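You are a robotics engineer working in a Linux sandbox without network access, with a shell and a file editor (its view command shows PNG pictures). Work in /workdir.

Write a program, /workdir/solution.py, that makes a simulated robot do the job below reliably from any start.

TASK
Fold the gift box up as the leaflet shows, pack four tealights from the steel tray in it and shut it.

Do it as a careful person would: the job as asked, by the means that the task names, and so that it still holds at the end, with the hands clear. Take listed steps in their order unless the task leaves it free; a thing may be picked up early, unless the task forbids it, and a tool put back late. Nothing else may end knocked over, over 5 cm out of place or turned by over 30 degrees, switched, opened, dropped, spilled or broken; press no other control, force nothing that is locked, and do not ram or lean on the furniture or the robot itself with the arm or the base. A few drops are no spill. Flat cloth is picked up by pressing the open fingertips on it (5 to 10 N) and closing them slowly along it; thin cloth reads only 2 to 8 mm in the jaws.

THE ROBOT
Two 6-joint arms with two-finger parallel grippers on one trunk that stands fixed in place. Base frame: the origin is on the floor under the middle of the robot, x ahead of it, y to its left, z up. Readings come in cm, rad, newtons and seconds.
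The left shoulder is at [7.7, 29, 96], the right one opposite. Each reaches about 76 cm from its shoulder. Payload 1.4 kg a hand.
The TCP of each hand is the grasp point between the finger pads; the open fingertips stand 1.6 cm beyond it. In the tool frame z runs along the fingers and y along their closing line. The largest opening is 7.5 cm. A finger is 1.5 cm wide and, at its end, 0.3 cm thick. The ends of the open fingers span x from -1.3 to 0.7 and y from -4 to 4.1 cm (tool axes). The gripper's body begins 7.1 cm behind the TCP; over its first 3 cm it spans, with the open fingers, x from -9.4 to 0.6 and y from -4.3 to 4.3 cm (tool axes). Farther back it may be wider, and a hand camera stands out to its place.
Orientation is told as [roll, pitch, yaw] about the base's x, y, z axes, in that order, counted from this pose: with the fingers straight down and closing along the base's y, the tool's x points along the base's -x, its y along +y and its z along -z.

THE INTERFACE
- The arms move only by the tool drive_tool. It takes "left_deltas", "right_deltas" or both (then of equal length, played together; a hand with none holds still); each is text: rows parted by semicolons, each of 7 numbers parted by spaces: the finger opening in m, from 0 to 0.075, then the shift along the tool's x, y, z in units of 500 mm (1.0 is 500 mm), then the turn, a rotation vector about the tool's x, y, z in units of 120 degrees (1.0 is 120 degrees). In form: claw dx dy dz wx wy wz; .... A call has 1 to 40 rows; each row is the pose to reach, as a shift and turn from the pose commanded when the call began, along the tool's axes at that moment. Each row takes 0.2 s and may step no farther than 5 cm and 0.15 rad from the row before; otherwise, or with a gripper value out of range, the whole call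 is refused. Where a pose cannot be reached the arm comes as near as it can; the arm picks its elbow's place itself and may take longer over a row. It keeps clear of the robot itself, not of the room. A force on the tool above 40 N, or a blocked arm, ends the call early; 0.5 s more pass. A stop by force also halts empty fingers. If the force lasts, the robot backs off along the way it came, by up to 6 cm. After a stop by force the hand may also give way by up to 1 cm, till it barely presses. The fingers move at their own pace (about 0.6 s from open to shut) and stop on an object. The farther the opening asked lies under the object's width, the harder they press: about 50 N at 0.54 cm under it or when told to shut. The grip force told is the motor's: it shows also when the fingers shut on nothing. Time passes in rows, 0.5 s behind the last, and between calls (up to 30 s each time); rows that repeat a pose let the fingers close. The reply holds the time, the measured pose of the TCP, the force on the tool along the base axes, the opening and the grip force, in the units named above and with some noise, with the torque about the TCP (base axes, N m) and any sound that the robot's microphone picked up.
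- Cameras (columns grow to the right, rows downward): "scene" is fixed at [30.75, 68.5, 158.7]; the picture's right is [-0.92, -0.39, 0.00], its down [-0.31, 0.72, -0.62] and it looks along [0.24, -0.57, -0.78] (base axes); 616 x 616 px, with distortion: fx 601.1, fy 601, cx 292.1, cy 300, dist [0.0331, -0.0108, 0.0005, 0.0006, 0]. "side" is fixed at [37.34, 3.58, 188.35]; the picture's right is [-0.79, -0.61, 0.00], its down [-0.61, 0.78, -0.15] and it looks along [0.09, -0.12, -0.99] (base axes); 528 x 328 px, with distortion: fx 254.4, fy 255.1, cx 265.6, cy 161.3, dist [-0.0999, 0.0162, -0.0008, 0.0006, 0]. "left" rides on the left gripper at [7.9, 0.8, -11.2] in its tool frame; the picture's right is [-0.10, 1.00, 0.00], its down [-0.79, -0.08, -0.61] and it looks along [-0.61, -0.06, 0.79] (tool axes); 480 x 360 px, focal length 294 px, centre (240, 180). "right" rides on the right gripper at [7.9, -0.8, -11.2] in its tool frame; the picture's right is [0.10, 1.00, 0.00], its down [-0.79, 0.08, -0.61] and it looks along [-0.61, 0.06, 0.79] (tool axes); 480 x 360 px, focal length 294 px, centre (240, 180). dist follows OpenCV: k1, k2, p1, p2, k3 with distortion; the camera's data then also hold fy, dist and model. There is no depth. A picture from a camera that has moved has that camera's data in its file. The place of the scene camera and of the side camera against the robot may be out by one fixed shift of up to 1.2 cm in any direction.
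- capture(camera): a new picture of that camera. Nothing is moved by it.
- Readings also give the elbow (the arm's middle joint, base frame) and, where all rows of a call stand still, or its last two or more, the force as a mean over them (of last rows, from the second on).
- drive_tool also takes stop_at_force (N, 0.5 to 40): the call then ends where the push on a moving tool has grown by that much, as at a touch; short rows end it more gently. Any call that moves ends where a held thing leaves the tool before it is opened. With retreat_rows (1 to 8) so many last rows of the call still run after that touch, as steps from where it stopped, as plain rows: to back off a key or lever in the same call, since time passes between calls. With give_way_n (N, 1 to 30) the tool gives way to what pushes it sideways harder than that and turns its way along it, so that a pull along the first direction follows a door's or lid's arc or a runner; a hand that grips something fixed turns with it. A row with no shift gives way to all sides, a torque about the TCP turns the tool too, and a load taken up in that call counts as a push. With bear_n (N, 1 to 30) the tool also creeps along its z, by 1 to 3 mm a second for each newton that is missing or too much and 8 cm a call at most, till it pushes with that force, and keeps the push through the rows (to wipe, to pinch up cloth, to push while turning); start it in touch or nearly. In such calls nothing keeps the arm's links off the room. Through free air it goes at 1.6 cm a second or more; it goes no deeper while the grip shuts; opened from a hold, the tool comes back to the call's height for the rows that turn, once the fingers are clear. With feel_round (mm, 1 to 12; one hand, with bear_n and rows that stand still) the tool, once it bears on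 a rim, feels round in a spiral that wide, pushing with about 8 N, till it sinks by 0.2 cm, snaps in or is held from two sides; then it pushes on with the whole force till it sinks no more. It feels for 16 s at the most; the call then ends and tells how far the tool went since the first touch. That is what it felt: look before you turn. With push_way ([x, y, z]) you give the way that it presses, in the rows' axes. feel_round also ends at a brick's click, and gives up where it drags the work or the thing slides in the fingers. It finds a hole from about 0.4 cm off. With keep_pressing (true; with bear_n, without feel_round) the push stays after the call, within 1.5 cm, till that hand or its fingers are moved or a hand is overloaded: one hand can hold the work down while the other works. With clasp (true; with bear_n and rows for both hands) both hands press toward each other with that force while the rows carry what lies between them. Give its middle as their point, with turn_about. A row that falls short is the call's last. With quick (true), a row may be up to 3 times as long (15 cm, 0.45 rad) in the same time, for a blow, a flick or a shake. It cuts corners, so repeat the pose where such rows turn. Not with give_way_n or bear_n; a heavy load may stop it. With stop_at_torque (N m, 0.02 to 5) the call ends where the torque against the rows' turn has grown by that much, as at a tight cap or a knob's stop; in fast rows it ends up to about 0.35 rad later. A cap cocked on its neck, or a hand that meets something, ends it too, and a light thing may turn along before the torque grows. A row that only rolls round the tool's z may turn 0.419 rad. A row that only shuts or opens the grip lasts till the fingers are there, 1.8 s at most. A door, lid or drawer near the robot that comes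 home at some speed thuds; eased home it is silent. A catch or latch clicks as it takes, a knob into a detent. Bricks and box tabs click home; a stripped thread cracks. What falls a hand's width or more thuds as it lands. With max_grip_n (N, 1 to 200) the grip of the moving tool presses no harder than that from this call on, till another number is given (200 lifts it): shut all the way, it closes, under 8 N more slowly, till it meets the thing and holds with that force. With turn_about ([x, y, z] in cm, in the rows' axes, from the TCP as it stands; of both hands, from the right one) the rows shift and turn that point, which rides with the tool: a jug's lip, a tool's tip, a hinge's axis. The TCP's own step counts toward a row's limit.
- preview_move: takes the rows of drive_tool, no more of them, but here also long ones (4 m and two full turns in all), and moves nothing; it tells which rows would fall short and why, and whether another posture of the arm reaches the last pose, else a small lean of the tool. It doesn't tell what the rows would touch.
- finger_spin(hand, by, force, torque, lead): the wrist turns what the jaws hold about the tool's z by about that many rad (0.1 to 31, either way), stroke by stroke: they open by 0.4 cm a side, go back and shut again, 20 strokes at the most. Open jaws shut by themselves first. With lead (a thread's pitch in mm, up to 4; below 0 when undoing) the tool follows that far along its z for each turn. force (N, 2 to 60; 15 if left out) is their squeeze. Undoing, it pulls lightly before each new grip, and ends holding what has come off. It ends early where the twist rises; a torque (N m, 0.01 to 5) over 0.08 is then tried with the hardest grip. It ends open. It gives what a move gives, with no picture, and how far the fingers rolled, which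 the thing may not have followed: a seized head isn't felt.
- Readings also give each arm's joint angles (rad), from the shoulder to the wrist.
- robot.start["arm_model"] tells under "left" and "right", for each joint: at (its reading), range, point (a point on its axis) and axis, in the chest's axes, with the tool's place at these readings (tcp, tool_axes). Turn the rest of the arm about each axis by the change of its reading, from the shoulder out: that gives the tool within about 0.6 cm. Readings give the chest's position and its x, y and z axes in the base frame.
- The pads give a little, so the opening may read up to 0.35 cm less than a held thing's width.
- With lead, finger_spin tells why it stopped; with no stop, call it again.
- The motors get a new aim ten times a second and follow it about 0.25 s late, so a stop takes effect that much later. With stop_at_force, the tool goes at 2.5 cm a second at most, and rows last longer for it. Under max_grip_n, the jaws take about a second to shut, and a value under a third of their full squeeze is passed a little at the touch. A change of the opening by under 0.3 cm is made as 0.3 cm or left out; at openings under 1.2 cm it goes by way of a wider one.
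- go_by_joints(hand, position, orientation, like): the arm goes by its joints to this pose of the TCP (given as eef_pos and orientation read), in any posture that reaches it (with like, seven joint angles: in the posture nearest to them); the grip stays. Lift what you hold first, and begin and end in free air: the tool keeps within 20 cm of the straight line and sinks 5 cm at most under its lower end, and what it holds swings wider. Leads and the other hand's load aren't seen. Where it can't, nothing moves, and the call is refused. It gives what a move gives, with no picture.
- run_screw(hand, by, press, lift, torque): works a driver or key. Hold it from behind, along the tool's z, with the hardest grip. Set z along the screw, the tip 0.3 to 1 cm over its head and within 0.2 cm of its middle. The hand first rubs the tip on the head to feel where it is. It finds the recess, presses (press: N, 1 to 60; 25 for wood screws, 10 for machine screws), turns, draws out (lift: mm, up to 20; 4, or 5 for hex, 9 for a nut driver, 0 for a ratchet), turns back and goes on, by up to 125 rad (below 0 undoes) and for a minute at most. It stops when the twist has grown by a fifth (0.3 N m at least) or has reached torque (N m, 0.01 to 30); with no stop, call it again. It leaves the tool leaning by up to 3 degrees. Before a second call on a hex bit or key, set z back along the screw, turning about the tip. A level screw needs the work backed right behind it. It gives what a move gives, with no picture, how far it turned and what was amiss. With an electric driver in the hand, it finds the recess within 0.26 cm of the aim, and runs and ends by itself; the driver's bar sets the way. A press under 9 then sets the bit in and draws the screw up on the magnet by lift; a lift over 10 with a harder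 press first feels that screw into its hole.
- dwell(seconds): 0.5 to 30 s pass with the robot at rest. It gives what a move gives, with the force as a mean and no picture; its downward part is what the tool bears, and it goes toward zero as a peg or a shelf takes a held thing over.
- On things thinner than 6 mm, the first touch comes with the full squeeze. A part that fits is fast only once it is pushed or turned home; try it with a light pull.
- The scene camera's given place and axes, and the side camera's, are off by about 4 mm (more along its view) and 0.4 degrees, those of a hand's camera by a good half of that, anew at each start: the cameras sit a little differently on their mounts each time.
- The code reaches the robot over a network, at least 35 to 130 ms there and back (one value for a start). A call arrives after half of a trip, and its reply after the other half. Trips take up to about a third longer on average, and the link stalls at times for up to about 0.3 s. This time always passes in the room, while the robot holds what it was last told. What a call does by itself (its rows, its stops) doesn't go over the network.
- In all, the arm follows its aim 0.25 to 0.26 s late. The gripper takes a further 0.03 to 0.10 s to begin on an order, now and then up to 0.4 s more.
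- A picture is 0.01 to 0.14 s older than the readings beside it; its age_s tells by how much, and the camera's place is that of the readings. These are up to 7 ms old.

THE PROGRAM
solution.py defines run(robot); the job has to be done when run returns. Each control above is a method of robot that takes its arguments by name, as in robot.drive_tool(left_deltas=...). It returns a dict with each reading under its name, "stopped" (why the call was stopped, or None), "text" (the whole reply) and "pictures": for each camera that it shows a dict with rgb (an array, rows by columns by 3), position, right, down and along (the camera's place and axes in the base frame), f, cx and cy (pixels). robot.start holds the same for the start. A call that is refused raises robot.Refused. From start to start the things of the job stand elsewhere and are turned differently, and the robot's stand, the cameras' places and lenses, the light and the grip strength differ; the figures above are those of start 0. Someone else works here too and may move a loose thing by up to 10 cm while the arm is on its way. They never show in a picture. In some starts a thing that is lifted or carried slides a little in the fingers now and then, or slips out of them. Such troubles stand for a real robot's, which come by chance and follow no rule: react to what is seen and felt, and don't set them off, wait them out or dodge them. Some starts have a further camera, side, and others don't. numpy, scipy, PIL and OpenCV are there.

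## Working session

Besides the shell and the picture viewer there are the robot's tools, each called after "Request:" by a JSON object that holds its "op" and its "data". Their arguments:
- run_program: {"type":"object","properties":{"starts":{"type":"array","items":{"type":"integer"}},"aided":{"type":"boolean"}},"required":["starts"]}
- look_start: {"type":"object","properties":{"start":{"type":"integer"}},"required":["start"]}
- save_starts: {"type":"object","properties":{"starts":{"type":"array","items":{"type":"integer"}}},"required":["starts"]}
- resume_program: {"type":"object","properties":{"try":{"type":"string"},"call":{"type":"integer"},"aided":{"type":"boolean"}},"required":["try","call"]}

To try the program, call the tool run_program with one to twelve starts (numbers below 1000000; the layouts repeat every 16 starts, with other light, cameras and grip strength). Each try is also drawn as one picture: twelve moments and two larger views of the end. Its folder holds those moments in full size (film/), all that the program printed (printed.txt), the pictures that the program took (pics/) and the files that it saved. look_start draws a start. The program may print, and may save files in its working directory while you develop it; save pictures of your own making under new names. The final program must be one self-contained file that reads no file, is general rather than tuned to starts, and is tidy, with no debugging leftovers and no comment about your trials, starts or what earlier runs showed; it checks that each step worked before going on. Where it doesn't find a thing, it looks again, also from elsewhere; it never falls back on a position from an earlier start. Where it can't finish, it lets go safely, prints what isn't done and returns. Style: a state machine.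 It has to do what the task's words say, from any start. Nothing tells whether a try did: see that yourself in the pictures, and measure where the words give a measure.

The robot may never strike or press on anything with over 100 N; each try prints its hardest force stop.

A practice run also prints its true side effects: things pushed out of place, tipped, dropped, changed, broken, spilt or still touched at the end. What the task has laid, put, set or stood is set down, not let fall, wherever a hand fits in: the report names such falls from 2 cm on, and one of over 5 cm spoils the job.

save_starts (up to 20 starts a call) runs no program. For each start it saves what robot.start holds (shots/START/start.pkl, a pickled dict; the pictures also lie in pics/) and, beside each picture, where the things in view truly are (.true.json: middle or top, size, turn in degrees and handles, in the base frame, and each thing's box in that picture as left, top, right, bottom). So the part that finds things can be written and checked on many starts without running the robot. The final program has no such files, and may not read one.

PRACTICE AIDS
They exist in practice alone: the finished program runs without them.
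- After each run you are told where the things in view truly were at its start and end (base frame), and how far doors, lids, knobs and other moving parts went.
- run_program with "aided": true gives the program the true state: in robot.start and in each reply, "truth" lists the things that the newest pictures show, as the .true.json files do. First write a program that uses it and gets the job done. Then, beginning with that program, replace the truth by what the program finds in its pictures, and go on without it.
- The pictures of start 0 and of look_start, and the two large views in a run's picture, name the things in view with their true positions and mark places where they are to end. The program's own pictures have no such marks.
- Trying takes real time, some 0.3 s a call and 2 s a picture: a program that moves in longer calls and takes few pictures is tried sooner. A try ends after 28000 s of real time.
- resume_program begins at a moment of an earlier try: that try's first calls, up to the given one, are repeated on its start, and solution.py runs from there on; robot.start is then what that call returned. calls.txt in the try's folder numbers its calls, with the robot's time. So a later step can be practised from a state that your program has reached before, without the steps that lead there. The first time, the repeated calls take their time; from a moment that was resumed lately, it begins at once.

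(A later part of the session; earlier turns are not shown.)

```bash
cd /workdir && ls && wc -l src/*.py && cat solution.py && cat src/f_folding.py
```

```text
__pycache__
cam.py
dev.py
ed.py
ex3.py
ex4.py
ex5.py
ex6.py
last.sh
lg.py
lib.py
mock.py
mont.py
old
pics
runs
shots
sm.py
solution.py
src
start0
t_bench.py
t_feas.py
t_fits.py
t_ident.py
t_off.py
t_ref.py
t_search.py
t_see.py
t_shelf.py
t_tip.py
tr.sh
v
vis.py
  174 src/a_geometry.py
  122 src/b_box.py
  241 src/c_pictures.py
  297 src/d_belief.py
  304 src/e_arms.py
  437 src/f_folding.py
  237 src/g_packing.py
  255 src/h_job.py
 2067 total
import sys; sys.path.insert(0,'/workdir')
from ex6 import *
def run(robot):
    job,name=restore('/workdir/runs/086_start3/cp/252_roll_front_wall.pkl',robot)
    try: tuck(job,job.front_hand); home(job,job.front_hand)
    except Exception as e: print('EXC',repr(e))


# ---------------------------------------------------------------- deeds of the hands

PRESS = 19  # with which the inner finger holds the card down


def side_of(name):
    """Of a hinge, along the box's x; of a hand, along the robot's y."""
    return 1 if name.endswith(("+", "left")) else -1


def raised(stop, height, speed=2.5):
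    return Stop(shift(z=height) @ stop.tip, stop.gap, speed=speed)


def backed_off(stop, distance, speed=2.5):
    return Stop(stop.tip @ shift(z=-distance), stop.gap, speed=speed)


def clearance(spheres, others):
    distances = np.linalg.norm(spheres[0][:, None] - others[0], axis=2)
    return (distances - spheres[1][:, None] - others[1]).min()


class Hands(Body):
    """What the hands can do to the card, the tray and the tealights."""

    HOVER = (3, 8.5)  # over a crease: clear of a standing wall, and near enough to see it well

    def __init__(self, robot):
        super().__init__(robot)
        self.parked, self.holding = set(), set()
        self.work_place = self.tray = self.tray_home = None

    # -- getting about

    def look(self, hand, *viewpoints):
        """Bring the belief up to date with the hand's camera, from where it is and from further
        viewpoints: card that is seen edge on leaves much in doubt. Returns the last picture."""
        self.belief.loosen(1.5, *HINGES)
        self.belief.expect_shift(0.3, 0.7)
        views = [self.view(hand)]
        for stop in viewpoints:
            self.move(hand, stop)
            views.append(self.view(hand))
        if not self.belief.see(*views):
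            raise Lost("the box is not where it was")
        if self.work_place is not None and not self.box_is_at(self.work_place, 6):
            raise Failed("the box has left its place")
        return views[-1]

    def box_is_at(self, place, tolerance):
        distance, angle = apart(self.belief.box, place)
        return distance < tolerance and np.degrees(angle) < 3 * tolerance

    def rise(self, hand):
        arm = self.arms[hand]
        tops = [apply(m, PANELS[name].corners)[:, 2].max() for name, m in self.belief.poses().items()]
        lack = max(self.belief.table + 11, max(tops) + 4) - arm.aimed_tip[2, 3]
        self.holding.discard(hand)
        if lack > 1:
            self.move(hand, Stop(arm.aimed_tip), Stop(shift(z=lack) @ arm.aimed_tip))

    def park(self, hand):
        if hand not in self.parked:
            self.rise(hand)
            aside = 42 if hand == "left" else -35
            self.swing(hand, pose(attitude(0), (30, aside, self.belief.table + 24)))
            self.parked.add(hand)

    def approach(self, hand, tip, gap=None):
        """Bring a hand over its work; the other one makes way, unless it holds the box."""
        for other in set(HANDS) - {hand} - self.holding:
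            self.park(other)
        self.rise(hand)
        self.parked.discard(hand)
        here = self.arms[hand].aimed_tip
        if self.holding and abs(here[0, 3] - tip[0, 3]) > 7:  # round the other hand
            self.swing(hand, self.arms[hand].reaching((here + tip)[:3, 3] / 2 + (0, 8 * side_of(hand), 2), 0))
        self.swing(hand, tip)
        if gap is not None:
            self.move(hand, Stop(tip, gap), max_grip_n=200)

    def let_go(self, hand):
        arm = self.arms[hand]
        if hand not in self.parked:
            arm.extra, arm.gap = np.zeros(6), arm.opening
            self.move(hand, Stop(arm.tip, min(7.5, arm.opening + 2), speed=1))
            self.rise(hand)

    # -- raising a panel with one hand

    def nick(self, cut, length, angle=0, short=0.0, most=44):
        """Start a crease in a panel that lies nearly flat. With one finger on the card and one on the
        table, the hand closes until the panel is a strut between them; then it tilts and takes it along.
        The inner finger stops so far `short` of the crease."""
        arm, span, lifted = cut.arm, length + short, min(1, max(0, angle) / 6)
        first, last = 3.15 - length - 0.5 * lifted, span / 2 - length + 0.22 + 0.3 * short

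        def level(opening, z=-0.3, press=15, speed=0.5):
            middle = np.interp(opening, (span, span + 1.2), (last, first))
            return cut.stop((middle - 3.75, z), 3.5, OUTER, 7.5, (0, -press), speed, opening, 0)

        def tilted(tilt, less):
            return cut.stop(foot, -tilt, INNER, gap, (0, -PRESS), 0.5, gap - less)

        self.move(arm.hand, level(7.5, 1 + 1.7 * lifted, 0, 2))
        self.settle(arm.hand, 0.2)
        with suppress(Stopped):  # the edge may snap off the finger with a jolt
            self.move(arm.hand, level(7.5, press=0, speed=0.8),
                      *[level(opening) for opening in np.linspace(7.5, span, 12)], level(span), max_grip_n=35)
            foot, gap = cut.where(INNER), arm.opening
            most = next((tilt for tilt in range(most, 30, -4) if arm.posture(tilted(tilt + 3, 0).tip)[1] < 0.1), 30)
            self.move(arm.hand, tilted(-2, 0.35), tilted(4, 0.35), tilted(12, 0.7), tilted(most, 0.7))
        self.release(cut)

    def release(self, cut):
        """Open, so that the panel springs back, and draw the hand out."""
        arm, foot, lean = cut.arm, cut.where(INNER), cut.lean
        arm.gap = arm.opening
        free = cut.stop(foot + (0, 0.6), max(lean, -15), INNER, 7, speed=1)
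        self.move(arm.hand, cut.stop(foot, lean, INNER, arm.gap, (0, -6), 1),
                  cut.stop(foot, lean, INNER, 7, (0, -4), 0.6), free, backed_off(free, 5),
                  cut.stop(self.HOVER, gap=7.5), max_grip_n=200)

    def scoop(self, cut, length, angle, end, seconds):
        """The outer finger takes a raised edge, the inner one climbs the panel's face as they
        close, until the panel stands between them. The hand then turns it on to `end`."""
        arm, depth = cut.arm, length * sin(angle)

        def forked(fold, off=0.0, press=None, speed=0.3):
            gap = min(length * cos(fold) + 0.3, (depth * cos(fold) + CARD) / sin(fold)) + 1.6 * off
            press = np.interp(fold, (25, 60), (16, 5)) if press is None else press
            return cut.stop(on_panels([fold], [length]) - (off, depth), 0, OUTER, min(gap, 7.5), (0, -press),
                            speed, min(gap, 7.5) - 0.3 * (fold > angle), 0)

        def gripped(fold, gap=0.0, speed=0.6):
            return cut.stop(on_panels([fold], [length - depth], 0), 90 - fold, gap=gap, force=(0, -3), speed=speed)

        self.move(arm.hand, raised(forked(angle, 1.1, 0), depth + 1, 2))
        self.settle(arm.hand)
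        folds = [fold for fold in (13, 16, 20, 24, 28, 33, 40, 50, 62, 75) if fold > angle + 1]
        self.move(arm.hand, raised(forked(angle, 1.1, 0), -0.4, 0.8), forked(angle, 1.1, 8, 1),
                  forked(angle, 0.2, 8), forked(angle), *[forked(fold) for fold in folds if fold < 40], max_grip_n=45)
        if arm.squeeze > 3 or angle > 25:
            self.move(arm.hand, *[forked(fold) for fold in folds if fold >= 40], gripped(90, speed=0.3))
            end = next((fold for fold in range(end, 105, -5) if arm.posture(gripped(fold + 3).tip)[1] < 0.1), 105)
            way = np.linspace(90, end, 4)
            with suppress(Stopped):  # the ears may bar the last of the way
                self.move(arm.hand, *[gripped(fold) for fold in way])
            self.wait(seconds)
            self.move(arm.hand, *[gripped(fold, speed=1) for fold in way[-2::-1]])
        arm.gap = arm.opening
        free = Stop(arm.tip, 7, speed=1)
        self.move(arm.hand, raised(free, 0.3, 1), raised(free, 6), cut.stop(self.HOVER, gap=7.5), max_grip_n=200)

    def flatten(self, cut, length, angle, least, seconds):
        """Lay a standing panel over on the card, so that it springs back to about upright."""
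        hand, inside = cut.arm.hand, min(4.8, 6.6 - length * cos(angle))
        self.move(hand, cut.stop((inside, length * sin(angle) + 1.3), 0, INNER, 7.5, speed=2))
        self.settle(hand)
        self.move(hand, cut.stop((inside, -0.4), 0, INNER, 7.5, speed=0.8),
                  cut.stop((inside, -0.4), 0, INNER, 7.5, (0, -10), 1, share=0.5))
        foot = cut.where(INNER)
        start = foot[0] + length * cos(angle - 5)
        stops = [cut.stop(foot, -tilt, INNER, gap, (push, -PRESS - push / 4), 0.6) for tilt, gap, push in zip(
            (5, 19, 32, 34, 34), np.linspace(start, least, 5), (0, 0, 2, 6, 8))]
        with suppress(Stopped):
            self.move(hand, cut.stop(foot, 0, INNER, 7.5, (0, -PRESS), 1), *stops, max_grip_n=25)
        self.wait(seconds)
        self.release(cut)

    def fold_up(self, cut, length, enough, end=140, seconds=4):
        """Fold a panel, round after round, until it stays at about `enough`.
        Card springs back, so it is turned as far as `end` and held there for some `seconds`."""
        hand, hinge, belief, flattened = cut.arm.hand, cut.hinge, self.belief, 0
        ears = [name for name in HINGES if PANELS[name].parent == hinge]
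        for attempt in range(8):
            if self.keep_place(2.2) or not attempt:
                self.approach(hand, cut.stop((2, 14)).tip, 7.5)
                self.look(hand)
                self.look(hand, cut.stop((-3.5, 8.5)))
            angle = belief.angles[hinge]
            if angle >= enough - 5 * flattened:
                return
            if angle < 14:
                belief.expect_fold(hinge, angle + 14, angle)
                self.nick(cut, length, angle)
            elif angle < 54:
                belief.expect_fold(hinge, 0.5 * end, angle)
                self.scoop(cut, length, angle, end, seconds)
            elif flattened < 2:
                belief.expect_fold(hinge, 87, angle)
                for ear in ears:  # they meet the table and are bent back
                    belief.expect_angle(ear, belief.angles[ear] - 12, 10)
                self.flatten(cut, length, angle, 1.5 - 0.3 * flattened, seconds + 4 * flattened)
                flattened += 1
            self.look(hand, cut.stop((-3.5, 8.5)))
            if flattened and belief.angles[hinge] >= enough - 5 * flattened:
                return
        raise Failed(f"the {hinge} does not stay up")

    def wall_section(self, arm, hinge):
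        return Section(arm, hinge, -5.5, [(2, 0)])

    def right_wall(self, hand, hinge):
        """Push a side wall that has sagged outward back past the upright."""
        cut = self.wall_section(self.arms[hand], hinge)
        edge = -WALL * cos(min(90, self.belief.angles[hinge]))

        def stop(x, z, speed=2.5):
            return cut.stop((x, z), 0, OUTER, 4, speed=speed)

        self.approach(hand, stop(edge - 1.5, 11).tip, 4)
        self.belief.expect_fold(hinge, 85)
        self.move(hand, stop(edge - 1.5, 7), stop(edge - 1.5, 3.2), stop(edge - 0.5, 3.2))
        self.trace(hand, [stop(-0.2, 3.2, 1)], [stop(0.5, 3.2, 1)])
        self.wait(5)
        self.move(hand, stop(-1.7, 3.2, 1), stop(-1.7, 10))
        self.look(hand, cut.stop((-4, 10)))

    # -- moving and holding the box

    def keep_place(self, tolerance):
        """Bring the box back to where it is worked on, if it has strayed. Returns whether it had."""
        place = self.work_place
        if place is None or self.box_is_at(place, tolerance):
            return False
        self.work_place = None
        try:
            self.carry(place)
        finally:
            self.work_place = place
        if not self.box_is_at(place, 3):
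            raise Failed("the box has not come to its place")
        return True

    def carry(self, goal):
        """Take the box by a standing side wall and slide it to a place."""
        belief = self.belief
        for holder in list(self.holding):
            self.let_go(holder)

        def cost(cut):
            there = goal @ inverse(belief.box) @ cut.stop((0, 1.8)).tip
            return cut.awkwardness + cut.arm.awkwardness(there) + 0.05 * abs(cut.along - 2)

        cut = min((Section(arm, hinge, along, [(0, 0)]) for arm in self.arms.values()
                   for hinge in ("side+", "side-") if belief.angles[hinge] > 50
                   for along in (-4, 0, 4)), key=cost)
        hand, arm = cut.arm.hand, cut.arm
        self.approach(hand, cut.stop((0, 10)).tip, 4)
        self.look(hand)
        fold = belief.angles[cut.hinge]
        grasp = cut.stop(on_panels([fold], [1.7], 0), gap=4 + 4 * abs(cos(fold)), speed=1.5)
        self.move(hand, raised(grasp, 7), raised(grasp, 4), grasp)
        self.settle(hand)
        self.grip(hand, 0, 40)
        if arm.opening > 0.8:
            raise Failed("the side wall is not between the fingers")
        held, end = inverse(arm.tip) @ belief.box, Stop(goal @ inverse(belief.box) @ grasp.tip, 0)
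        try:
            self.move(hand, raised(Stop(grasp.tip), 0.3), raised(end, 0.3, 1.5), end, through=False)
            self.settle(hand)
        finally:
            belief.expect_box(arm.tip @ held, 1.0, 4)
            belief.loosen(3, cut.hinge)
        self.move(hand, Stop(end.tip, grasp.gap), Stop(end.tip), raised(Stop(end.tip), 9))
        self.look(hand)

    def hold_floor(self, hand, busy):
        """Press the floor down with shut fingers, leaning away from the other hand's `busy` poses."""
        arm, belief = self.arms[hand], self.belief
        other = next(a for a in self.arms.values() if a is not arm)
        taken = [np.concatenate(part) for part in zip(
            *[belief.arm_spheres(other.hand, other.posture(tip)[0]) for tip in busy])]
        card = np.vstack([apply(m, PANELS[name].samples) for name, m in belief.poses().items()])
        card = card[card[:, 2] > belief.table + 1]
        choices = []
        for x, roll, toward, lean in product((-3, 0, 3), (-90, -45, 0, 45, 90), range(-60, 61, 30), (20, 35)):
            point = apply(belief.box, (x, 6, 0.2))
            tip = pose(attitude(arm.bearing(point) + roll, lean, toward - roll), point)
            q, shortfall = arm.posture(tip)
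            centres, radii = belief.arm_spheres(hand, q)
            room = min(clearance((centres[1:], radii[1:]), (card, 0)),
                       (centres[3:, 2] - radii[3:]).min() - belief.table)
            choices.append((min(clearance((centres, radii), taken), 4) + 2 * min(room, 1.5)
                            - 5 * shortfall - 0.02 * lean - 0.005 * abs(roll), inverse(belief.box) @ tip))
        grasp = max(choices, key=lambda choice: choice[0])[1]
        self.approach(hand, shift(z=11) @ belief.box @ grasp, 0)
        self.look(hand)
        tip = belief.box @ grasp
        self.move(hand, Stop(shift(z=8) @ tip), Stop(shift(z=2) @ tip), Stop(tip, speed=1),
                  Stop(tip, force=(0, 0, -22)))
        self.holding.add(hand)

    def hold_front(self, hand):
        """Take the rolled front wall between the fingers."""
        cut = Section(self.arms[hand], "front")
        self.approach(hand, cut.stop((0.33, 10)).tip, 4)
        self.look(hand)
        self.move(hand, cut.stop((0.33, 8), gap=4), cut.stop((0.33, 1.5), gap=4))
        self.settle(hand)
        grasp = cut.stop((0.33, 1.5))
        self.move(hand, grasp, grasp, cut.stop((0.33, 1.5), force=(0, -5)), max_grip_n=30)
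        self.belief.expect_shift(0.3, 1.5)
        self.holding.add(hand)

    # -- the ears

    def ear_stop(self, arm, hinge, fold, off=0.0):
        """A fingertip low on an ear's outer face, where the side wall bears the push best."""
        belief, side, end = self.belief, side_of(hinge), -1 if "front" in hinge else 1
        ear = panel_poses(belief.box, {**belief.angles, hinge: fold})[hinge]
        length = np.ptp(PANELS[hinge].corners[:, 1])
        point = apply(ear, (side * (HALF_WIDTH + 1), end * (EAR_CREASE + 0.7 * length), -off))
        point[2] = belief.table + 1.2
        outward, away, bearing = azimuth(-ear[:3, 2]), azimuth(end * belief.box[:3, 1]), arm.bearing(point)
        wanted = wrap(away - bearing) + (wrap(outward - away) if fold > 90 else 0)
        yaw = bearing + np.clip(wanted, -108, 108)
        lean = np.interp(fold, (110, 135), (0, 22)) * sin(min(90, 1.5 * abs(bearing + wanted - yaw)))
        gap = np.interp(fold, (100, 120), (4, 0))
        finger = np.sign(side * belief.box[:3, 0] @ attitude(away)[:, 1])
        return Stop(pose(attitude(yaw, lean, outward + 180 - yaw), point) @ shift(-0.7, -finger * gap / 2),
                    gap, speed=1.5)

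    def over_end(self, hand, hinge):
        """A viewpoint that shows one end of the box from aslant."""
        point = apply(self.belief.box, (0, -9 if "front" in hinge else 9, 2))
        return Stop(self.arms[hand].viewpoint(point, 27), speed=4)

    def fold_ear(self, hand, hinge, enough):
        """Sweep an ear inward, far past its place, until it stays at `enough`."""
        arm, belief = self.arms[hand], self.belief

        def stop(fold, off=0.0):
            return self.ear_stop(arm, hinge, fold, off)

        self.approach(hand, raised(stop(belief.angles[hinge], 1.5), 10).tip, 4)
        belief.expect_fold(hinge, belief.angles[hinge], -30)
        self.look(hand)
        for end in (155, 162, 166):
            angle = belief.angles[hinge]
            if angle >= enough:
                return
            belief.expect_fold(hinge, 85, angle)
            belief.loosen(6, PANELS[hinge].parent)
            self.move(hand, raised(stop(angle, 1.5), 8), raised(stop(angle, 1.5), 5), stop(angle, 1.5))
            self.settle(hand)
            folds = [fold for fold in (15, 40, 65, 90, 112, 134, end) if fold > angle + 5]
            self.trace(hand, *[[stop(fold - 10), stop(fold)] for fold in folds], [stop(end)])
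            self.wait(2)
            self.move(hand, stop(end - 20), stop(115), stop(95), raised(stop(95), 9))
            self.look(hand, self.over_end(hand, hinge))
        if belief.angles[hinge] < enough:
            raise Failed(f"the {hinge} does not stay in")

    # -- the double front wall

    # Pairs of the front wall's angle and the roll over its rim, as the three creases share them
    # when the inner wall is pushed near its end.
    ROLL_WAY = ((15, 10), (30, 14), (46, 20), (62, 28), (74, 38), (78, 55), (79, 75), (81, 95),
                (83, 113), (85, 130))

    def front_angles(self):
        angles = self.belief.angles
        return angles["front"], angles["rim"] + angles["inner"]

    def expect_front(self, *pairs):
        self.belief.guesses = [{"front": front, "rim": 0.5 * roll, "inner": 0.5 * roll} for front, roll in pairs]
        self.belief.loosen(5, "front ear+", "front ear-", "side+", "side-")
        self.belief.expect_shift(0.4, 1.5)

    def sweep_stop(self, cut, front, roll):
        lean = np.interp(front + roll, (150, 200), (55, 30))
        return cut.stop(on_inner_wall(front, roll, 3.5), lean, OUTER, 7.5, 1.5 * heading(front + roll + 90), 1.5)

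    def kink_rim(self, hand):
        """Raise the inner wall's end off the table. The crease that is bent first stays the softer
        one, and the tabs only reach their slots if that is the one next to the front wall."""
        cut = Section(self.arms[hand], "rim", aside=1.5)
        self.approach(hand, cut.stop((-1, 11)).tip, 7.5)
        self.look(hand)
        self.belief.guesses = [{"rim": rim, "inner": 0} for rim in (12, 0)]
        self.belief.expect_shift(0.8, 2)
        self.nick(cut, RIM + INNER_WALL, sum(self.front_angles()), 0.6, 30)
        self.look(hand, cut.stop((-6, 8.5)))

    def sweep_front(self, hand):
        """Slide a finger under the inner wall's end and sweep the whole front up and over."""
        cut = Section(self.arms[hand], "front")
        self.approach(hand, cut.stop((-6, 11)).tip, 7.5)
        self.look(hand)

        def under(x, z, force=(0, 0), speed=1.0):
            return cut.stop((x, z), 55, OUTER, 7.5, force, speed)

        self.expect_front((47, 50), (47, 15), (0, 5), (25, 25), (70, 60), (55, 85))
        self.move(hand, under(-12.5, 5, speed=3), under(-11.5, 1.2, speed=1.5))
        self.settle(hand)
        self.move(hand, under(-11.5, 0.25, (0, -4)))
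        self.trace(hand, [under(-9.5, 0.25, (2, -4))], [under(-8.4, 0.25, (2, -4))], limit=3)
        self.trace(hand, *[[self.sweep_stop(cut, *pair)] for pair in self.ROLL_WAY[:-1]], limit=5)
        self.wait(3)
        self.move(hand, cut.stop(on_inner_wall(75, 75, 3.5), 45, OUTER, 7.5, speed=1.5),
                  cut.stop(on_inner_wall(55, 50, 3.5, 2), 45, OUTER, 7.5), cut.stop((-8, 13), gap=7.5))
        self.look(hand, cut.stop((0, 13)))

    def tuck_front(self, hand):
        """Roll the inner wall down with one finger while the other backs the front wall,
        then squeeze the two walls together at their feet, so that the tabs take."""
        cut = Section(self.arms[hand], "front")
        self.approach(hand, cut.stop((-5, 14)).tip, 5)
        self.look(hand)
        start = self.front_angles()

        def astride(front, roll, off=0.2, push=2.0):
            lean = np.interp(roll, (55, 80, 97, 113, 130), (50, 40, 30, 20, 12))
            point, outward = on_inner_wall(front, roll, 3.6, off), heading(front - 90)
            gap = ((point - [0, CARD / 2]) @ outward - CARD / 2) / (outward @ [cos(lean), sin(lean)])
            gap = np.clip(gap, 4.5 if roll < 95 else 3.3, 7.5)
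            return cut.stop(point, lean, INNER, gap, push * heading(min(front + roll + 100, 265)), 1 if push else 2)

        def at_foot(z, gap, force, lean=0, x=-0.1):
            return cut.stop((x, z), lean, OUTER, gap, force, 1)

        self.expect_front((90, 180), (53, 86), (70, 60), (50, 50), (70, 115), start)
        self.move(hand, astride(*start, 3, 0), astride(*start, 1, 0))
        self.settle(hand)
        self.trace(hand, *[[astride(*pair)] for pair in self.ROLL_WAY if pair[1] > min(start[1] + 5, 110)],
                   *[[at_foot(z, 3.3, (0, -2), 5, -0.3)] for z in (1.8, 0.9, 0.3, 0.2)], limit=6.5)
        for gap in (2.4, 1.8, 1.2, 0):
            self.move(hand, *[at_foot(0.35, gap, (1, -1))] * 2)
        self.trace(hand, *[[at_foot(0.35, 0, (2, 0), x=0.4)]] * 2, limit=6)
        self.move(hand, cut.stop((0.4, 1), gap=3, speed=1.5), cut.stop((0.4, 11), gap=3))
        self.look(hand, cut.stop((-7, 12)))
```

```bash
cd /workdir && cat src/h_job.py && cat ex6.py
```

```text
# ---------------------------------------------------------------- the state machine

SIDES, WINGS = ("side+", "side-"), ("wing+", "wing-")
PLACES = [np.array([x, y, WAX]) for y in (-2.7, 3.5) for x in (-3.1, 3.1)]  # in the box's frame
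TRAY_ASIDE = -39.5  # the y at which the tray is clear of the blank
UPRIGHT = 78  # a side wall that stays at this can be pushed to stand straight
VISITS = 12  # of one state, before the job is given up


class Job(Hands):
    """Each state is a method that does what the belief shows to be lacking, and returns the next."""

    def __init__(self, robot):
        super().__init__(robot)
        self.goal = self.front_hand = self.lid_hand = None
        self.place = self.front_stop = None

    # -- helpers

    def survey(self, turn):
        """Look over the table with all cameras until two of them agree on the box."""
        belief = self.belief
        for x, y in ((42, 22), (46, 36), (36, 16)):
            for hand, sign in zip(HANDS, (1, -1)):
                self.rise(hand)
                self.parked.discard(hand)
                self.swing(hand, self.arms[hand].viewpoint(np.array([x, sign * y, belief.table]), 45))
            views = [self.view(name) for name in (*self.fixed_cameras, *HANDS)]
            belief.expect_box(belief.search(views, 36, turn), 1.5, 3)
            if sum(belief.see(view) for view in views) >= 2:
                return views
        raise Lost("the box is not to be seen")

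    def recover(self, trouble):
        for hand in HANDS:
            if not self.holds_tealight(hand):
                self.let_go(hand)
        self.belief.expect_shift(0.6, 2)
        if isinstance(trouble, Lost):
            self.survey(32)
        self.keep_place(3)

    def raise_side(self, hinges, enough=UPRIGHT):
        cut = min((Section(arm, hinge, along) for arm in self.arms.values() for hinge in hinges
                   for along in (-4, 0, 4)), key=lambda cut: cut.awkwardness + 0.05 * abs(cut.along))
        self.fold_up(cut, WALL, enough)

    def work_at(self, place):
        self.work_place = place
        self.keep_place(2.2)

    def hold_for_front(self):
        if self.lid_hand not in self.holding:
            arm = self.arms[self.front_hand]
            cut = Section(arm, "front")
            busy = [self.ear_stop(arm, "front ear" + tag, fold) for tag in "+-" for fold in (0, 90, 150)]
            busy += [cut.stop((0, 1.5)), self.sweep_stop(cut, 83, 113)]
            busy += [self.wall_section(arm, hinge).stop((2.5, 3.2)) for hinge in SIDES]
            self.hold_floor(self.lid_hand, [stop.tip for stop in busy])

    def lights_in_box(self):
        """The tealights that show when the right hand looks into the box, in the box's frame."""
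        self.approach("right", self.arms["right"].viewpoint(self.belief.box[:3, 3], 35), 7)
        view = self.look("right")
        return [apply(inverse(self.belief.box), point) for point in self.tealights(view)]

    def spare_tealight(self):
        """One that stands outside the box: in the tray, or wherever it has got to."""
        box, tray = self.belief.box, self.tray[:3, 3]
        for point in (tray, tray + (0, 12, 0), (tray + box[:3, 3]) / 2, box[:3, 3] - (0, 10, 0),
                      tray - (10, 0, 0), tray + (8, 0, 0)):
            self.approach("right", self.arms["right"].viewpoint(point, 36), 7)
            lights = [light for light in self.tealights(self.view("right"))
                      if np.abs(apply(inverse(box), light)[:2]).max() > HALF_LENGTH]
            if lights:
                return min(lights, key=self.arms["right"].radius)
        raise Failed("no more tealights are to be seen")

    def lid_is_shut(self):
        back, lid = self.back_angles()
        return back > 80 and back + lid > 173

    # -- states

    def find_things(self):
        belief = self.belief
        self.park("right")
        views = self.survey(180)
        lights = [light for view in views for light in view.find_tealights(belief.camera(view)[0], belief.table + WAX)]
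        self.tray = shift(*np.median(lights, 0)) if lights else shift(belief.box[0, 3], -22, belief.table)
        # The box is worked on between the arms, its lid to one side, no farther out than the blank lay.
        lid_right = belief.box[1, 1] < 0
        self.front_hand, self.lid_hand = HANDS if lid_right else HANDS[::-1]
        ahead = np.concatenate([apply(belief.box, panel.corners)[:, 0] for panel in PANELS.values()])
        x = np.clip(min(ahead.min() + 9, ahead.max() - 10.5), 37.7, 41.5)
        self.goal = pose(rz(180 * lid_right), (x, 6 if lid_right else -4.5, belief.table))
        return self.move_tray_aside

    def move_tray_aside(self):
        self.locate_tray("right")
        x, _, z = self.tray[:3, 3]
        aside = pose(rz(90 * round(azimuth(self.tray[:, 0]) / 90)), (np.clip(x, 39, 45), TRAY_ASIDE, z))
        if self.tray[1, 3] + TRAY_HALF * np.abs(self.tray[1, :2]).sum() < TRAY_ASIDE + TRAY_HALF + 1.5:
            return self.raise_first_side
        self.slide_tray("right", aside)
        return self.move_tray_aside

    def raise_first_side(self):
        """Far enough to serve as a handle."""
        self.raise_side([hinge for hinge in SIDES if self.belief.angles[hinge] > 8] or SIDES, 55)
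        return self.raise_far_side

    def raise_far_side(self):
        hinge = max(SIDES, key=lambda hinge: side_of(hinge) * self.goal[0, 0])
        if self.belief.angles[hinge] < UPRIGHT:
            self.work_at(shift(y=22 - self.goal[1, 3]) @ self.goal)
            self.raise_side([hinge])
        return self.raise_near_side

    def raise_near_side(self):
        self.work_at(self.goal)
        hinge = min(SIDES, key=lambda hinge: side_of(hinge) * self.goal[0, 0])
        if self.belief.angles[hinge] < UPRIGHT:
            self.raise_side([hinge])
        return self.fold_front_ears

    def fold_front_ears(self):
        self.keep_place(2.2)
        self.hold_for_front()
        for tag in "+-":
            if self.belief.angles["front ear" + tag] < 70:
                self.fold_ear(self.front_hand, "front ear" + tag, 70)
        for hinge in SIDES:
            if self.belief.angles[hinge] < 83:
                self.right_wall(self.front_hand, hinge)
        if min(self.belief.angles["front ear" + tag] for tag in "+-") < 66:
            return self.fold_front_ears
        return self.raise_front_wall

    def raise_front_wall(self):
        front, roll = self.front_angles()
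        if front > 25:
            return self.roll_front_wall
        if front + roll < 6:
            self.holding.clear()
            self.kink_rim(self.front_hand)
        else:
            self.hold_for_front()
            self.sweep_front(self.front_hand)
        return self.raise_front_wall

    def roll_front_wall(self):
        front, roll = self.front_angles()
        if front > 82 and roll > 165:
            return self.fold_back_ears
        self.hold_for_front()
        self.tuck_front(self.front_hand)
        return self.roll_front_wall

    def fold_back_ears(self):
        self.holding.clear()
        self.work_at(self.goal)
        self.hold_front(self.front_hand)
        for tag in "+-":
            if self.belief.angles["back ear" + tag] < 76:
                self.fold_ear(self.lid_hand, "back ear" + tag, 76)
        self.let_go(self.front_hand)
        return self.raise_wings

    def raise_wings(self):
        for hinge in WINGS:
            if self.belief.angles[hinge] < 86:
                self.fold_up(Section(self.arms[self.lid_hand], hinge, 22.5), WING, 86)
        return self.raise_flap

    def raise_flap(self):
        # Only the spring of this crease keeps the lid shut, so it is not laid over.
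        self.fold_up(Section(self.arms[self.lid_hand], "flap", aside=2.5), FLAP, 44, 110, 0.5)
        return self.pack

    def pack(self):
        if not self.holds_tealight("right"):
            lights = [p for p in self.lights_in_box() if np.abs(p[:2]).max() < HALF_LENGTH]
            if len(lights) >= 4:
                return self.raise_lid
            rooms = [min([np.linalg.norm(p - place) for p in lights] + [5.6]) for place in PLACES]
            self.place = PLACES[int(np.argmax(rooms))]
            self.take_tealight("right", self.spare_tealight())
        self.set_tealight("right", self.place)
        return self.pack

    def raise_lid(self):
        back, lid = self.back_angles()
        if back > 33:
            return self.shut_lid
        if self.front_hand not in self.holding:
            self.front_stop = self.stop_front(self.front_hand)
        if on_lid(back, lid, LID)[1] < 1.5:
            self.lift_by_wing(self.lid_hand)
        else:
            self.sweep_lid(self.lid_hand)
        return self.raise_lid

    def shut_lid(self):
        if self.lid_is_shut():
            return self.make_room
        if self.front_hand not in self.holding:
            self.front_stop = self.stop_front(self.front_hand)
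            self.approach(self.lid_hand, self.lid_section(self.lid_hand).stop((-21, 22), 15).tip, 7.5)
            self.look(self.lid_hand)
        self.close_lid(self.lid_hand, self.front_stop)
        return self.shut_lid

    def make_room(self):
        self.work_place = None
        if self.tray_home is None:
            return self.check
        edge = self.tray_home[1, 3] + TRAY_HALF * np.abs(self.tray_home[1, :2]).sum()
        lack = edge + 2 + HALF_LENGTH - self.belief.box[1, 3]
        if lack < 0:
            return self.return_tray
        self.push_box("right", lack + 2)
        return self.make_room

    def return_tray(self):
        self.locate_tray("right")
        distance, angle = apart(self.tray, self.tray_home)
        if distance < 2.5 and np.degrees(angle) < 12:
            return self.check
        self.slide_tray("right", self.tray_home)
        return self.return_tray

    def check(self):
        for hand in HANDS:
            self.park(hand)
        return None


def run(robot):
    job = Job(robot)
    state, trouble, visits = job.find_things, None, Counter()
    while state is not None:
        visits[state] += 1
        if visits[state] > VISITS:
            print(f"Not done: {state.__name__.replace('_', ' ')} and what follows ({trouble}).")
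            return
        try:
            if trouble is not None:
                job.recover(trouble)
            state, trouble = state(), None
        except (Failed, robot.Refused) as error:
            trouble = error
    print("Done.")
from dev import *
import dev
def tuck(job,hand,D=1.4,limit=16):
    self=job; cut=Section(self.arms[hand],"front"); arm=cut.arm
    self.approach(hand,cut.stop((-5,14)).tip,5); self.look(hand); front,roll=self.front_angles()
    def astride(front, roll, along, off=0.2, push=2.0):
        lean = np.interp(roll, (55, 80, 97, 113, 130), (50, 42, 36, 26, 14))
        rim=min(0.8*roll,90)
        point, outward = on_panels([front,rim,roll-rim],[WALL,RIM,along],off), heading(front - 90)
        gap = ((point - [0, CARD / 2]) @ outward - CARD / 2) / (outward @ [cos(lean), sin(lean)])
        gap = np.clip(gap, 4.5 if roll < 95 else 3.3, 7.5)
        return cut.stop(point, lean, INNER, gap, push * heading(min(front + roll + 90, 265)), 1 if push else 2)
    def at_foot(z, gap, force, lean=0, x=-0.1): return cut.stop((x, z), lean, OUTER, gap, force, 1)
    self.move(hand, astride(front,roll,D+0.5, 3, 0), astride(front,roll,D+0.5, 1, 0)); self.settle(hand)
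    self.trace(hand, *[[astride(f,max(r,roll),D,push=p)] for f,r,p in ((75,45,2),(88,55,4),(90,70,6),(90,85,6),(90,100,6),(90,112,6),(90,112,6))],limit=limit-6)
    self.trace(hand, [astride(88,120,2.6,push=5)],[astride(86,132,3.6,push=3)],
               *[[at_foot(z, 3.3, (0, -2), 5, -0.3)] for z in (1.8, 0.9, 0.3, 0.2)], limit=6.5)
    for gap in (2.4, 1.8, 1.2, 0): self.move(hand, *[at_foot(0.35, gap, (1, -1))] * 2)
    self.trace(hand, *[[at_foot(0.35, 0, (2, 0), x=0.4)]] * 2, limit=6)
    self.move(hand, cut.stop((0.4, 1.5), gap=3, speed=1.5), cut.stop((0.4, 11), gap=3),max_grip_n=200)
def home(job,hand):
    self=job; arm=self.arms[hand]; be=self.belief
    job.expect_front((90,180),(53,100)); self.look(hand)
    point=apply(be.box,(0,-8.2,5.2)); yaw=min((azimuth(s*be.box[:3,1]) for s in (1,-1)),key=lambda y:abs(wrap(y-arm.bearing(point))))
    def stop(z,press=0,speed=1.5): return Stop(pose(attitude(yaw),point+(0,0,z))@shift(0.3),0,(0,0,-press),speed)
    self.move(hand,stop(5,speed=2.5),stop(1)); self.settle(hand)
    for press in (4,8,12,16,20,24): self.move(hand,stop(0,press))
    self.move(hand,stop(0),stop(6))
```

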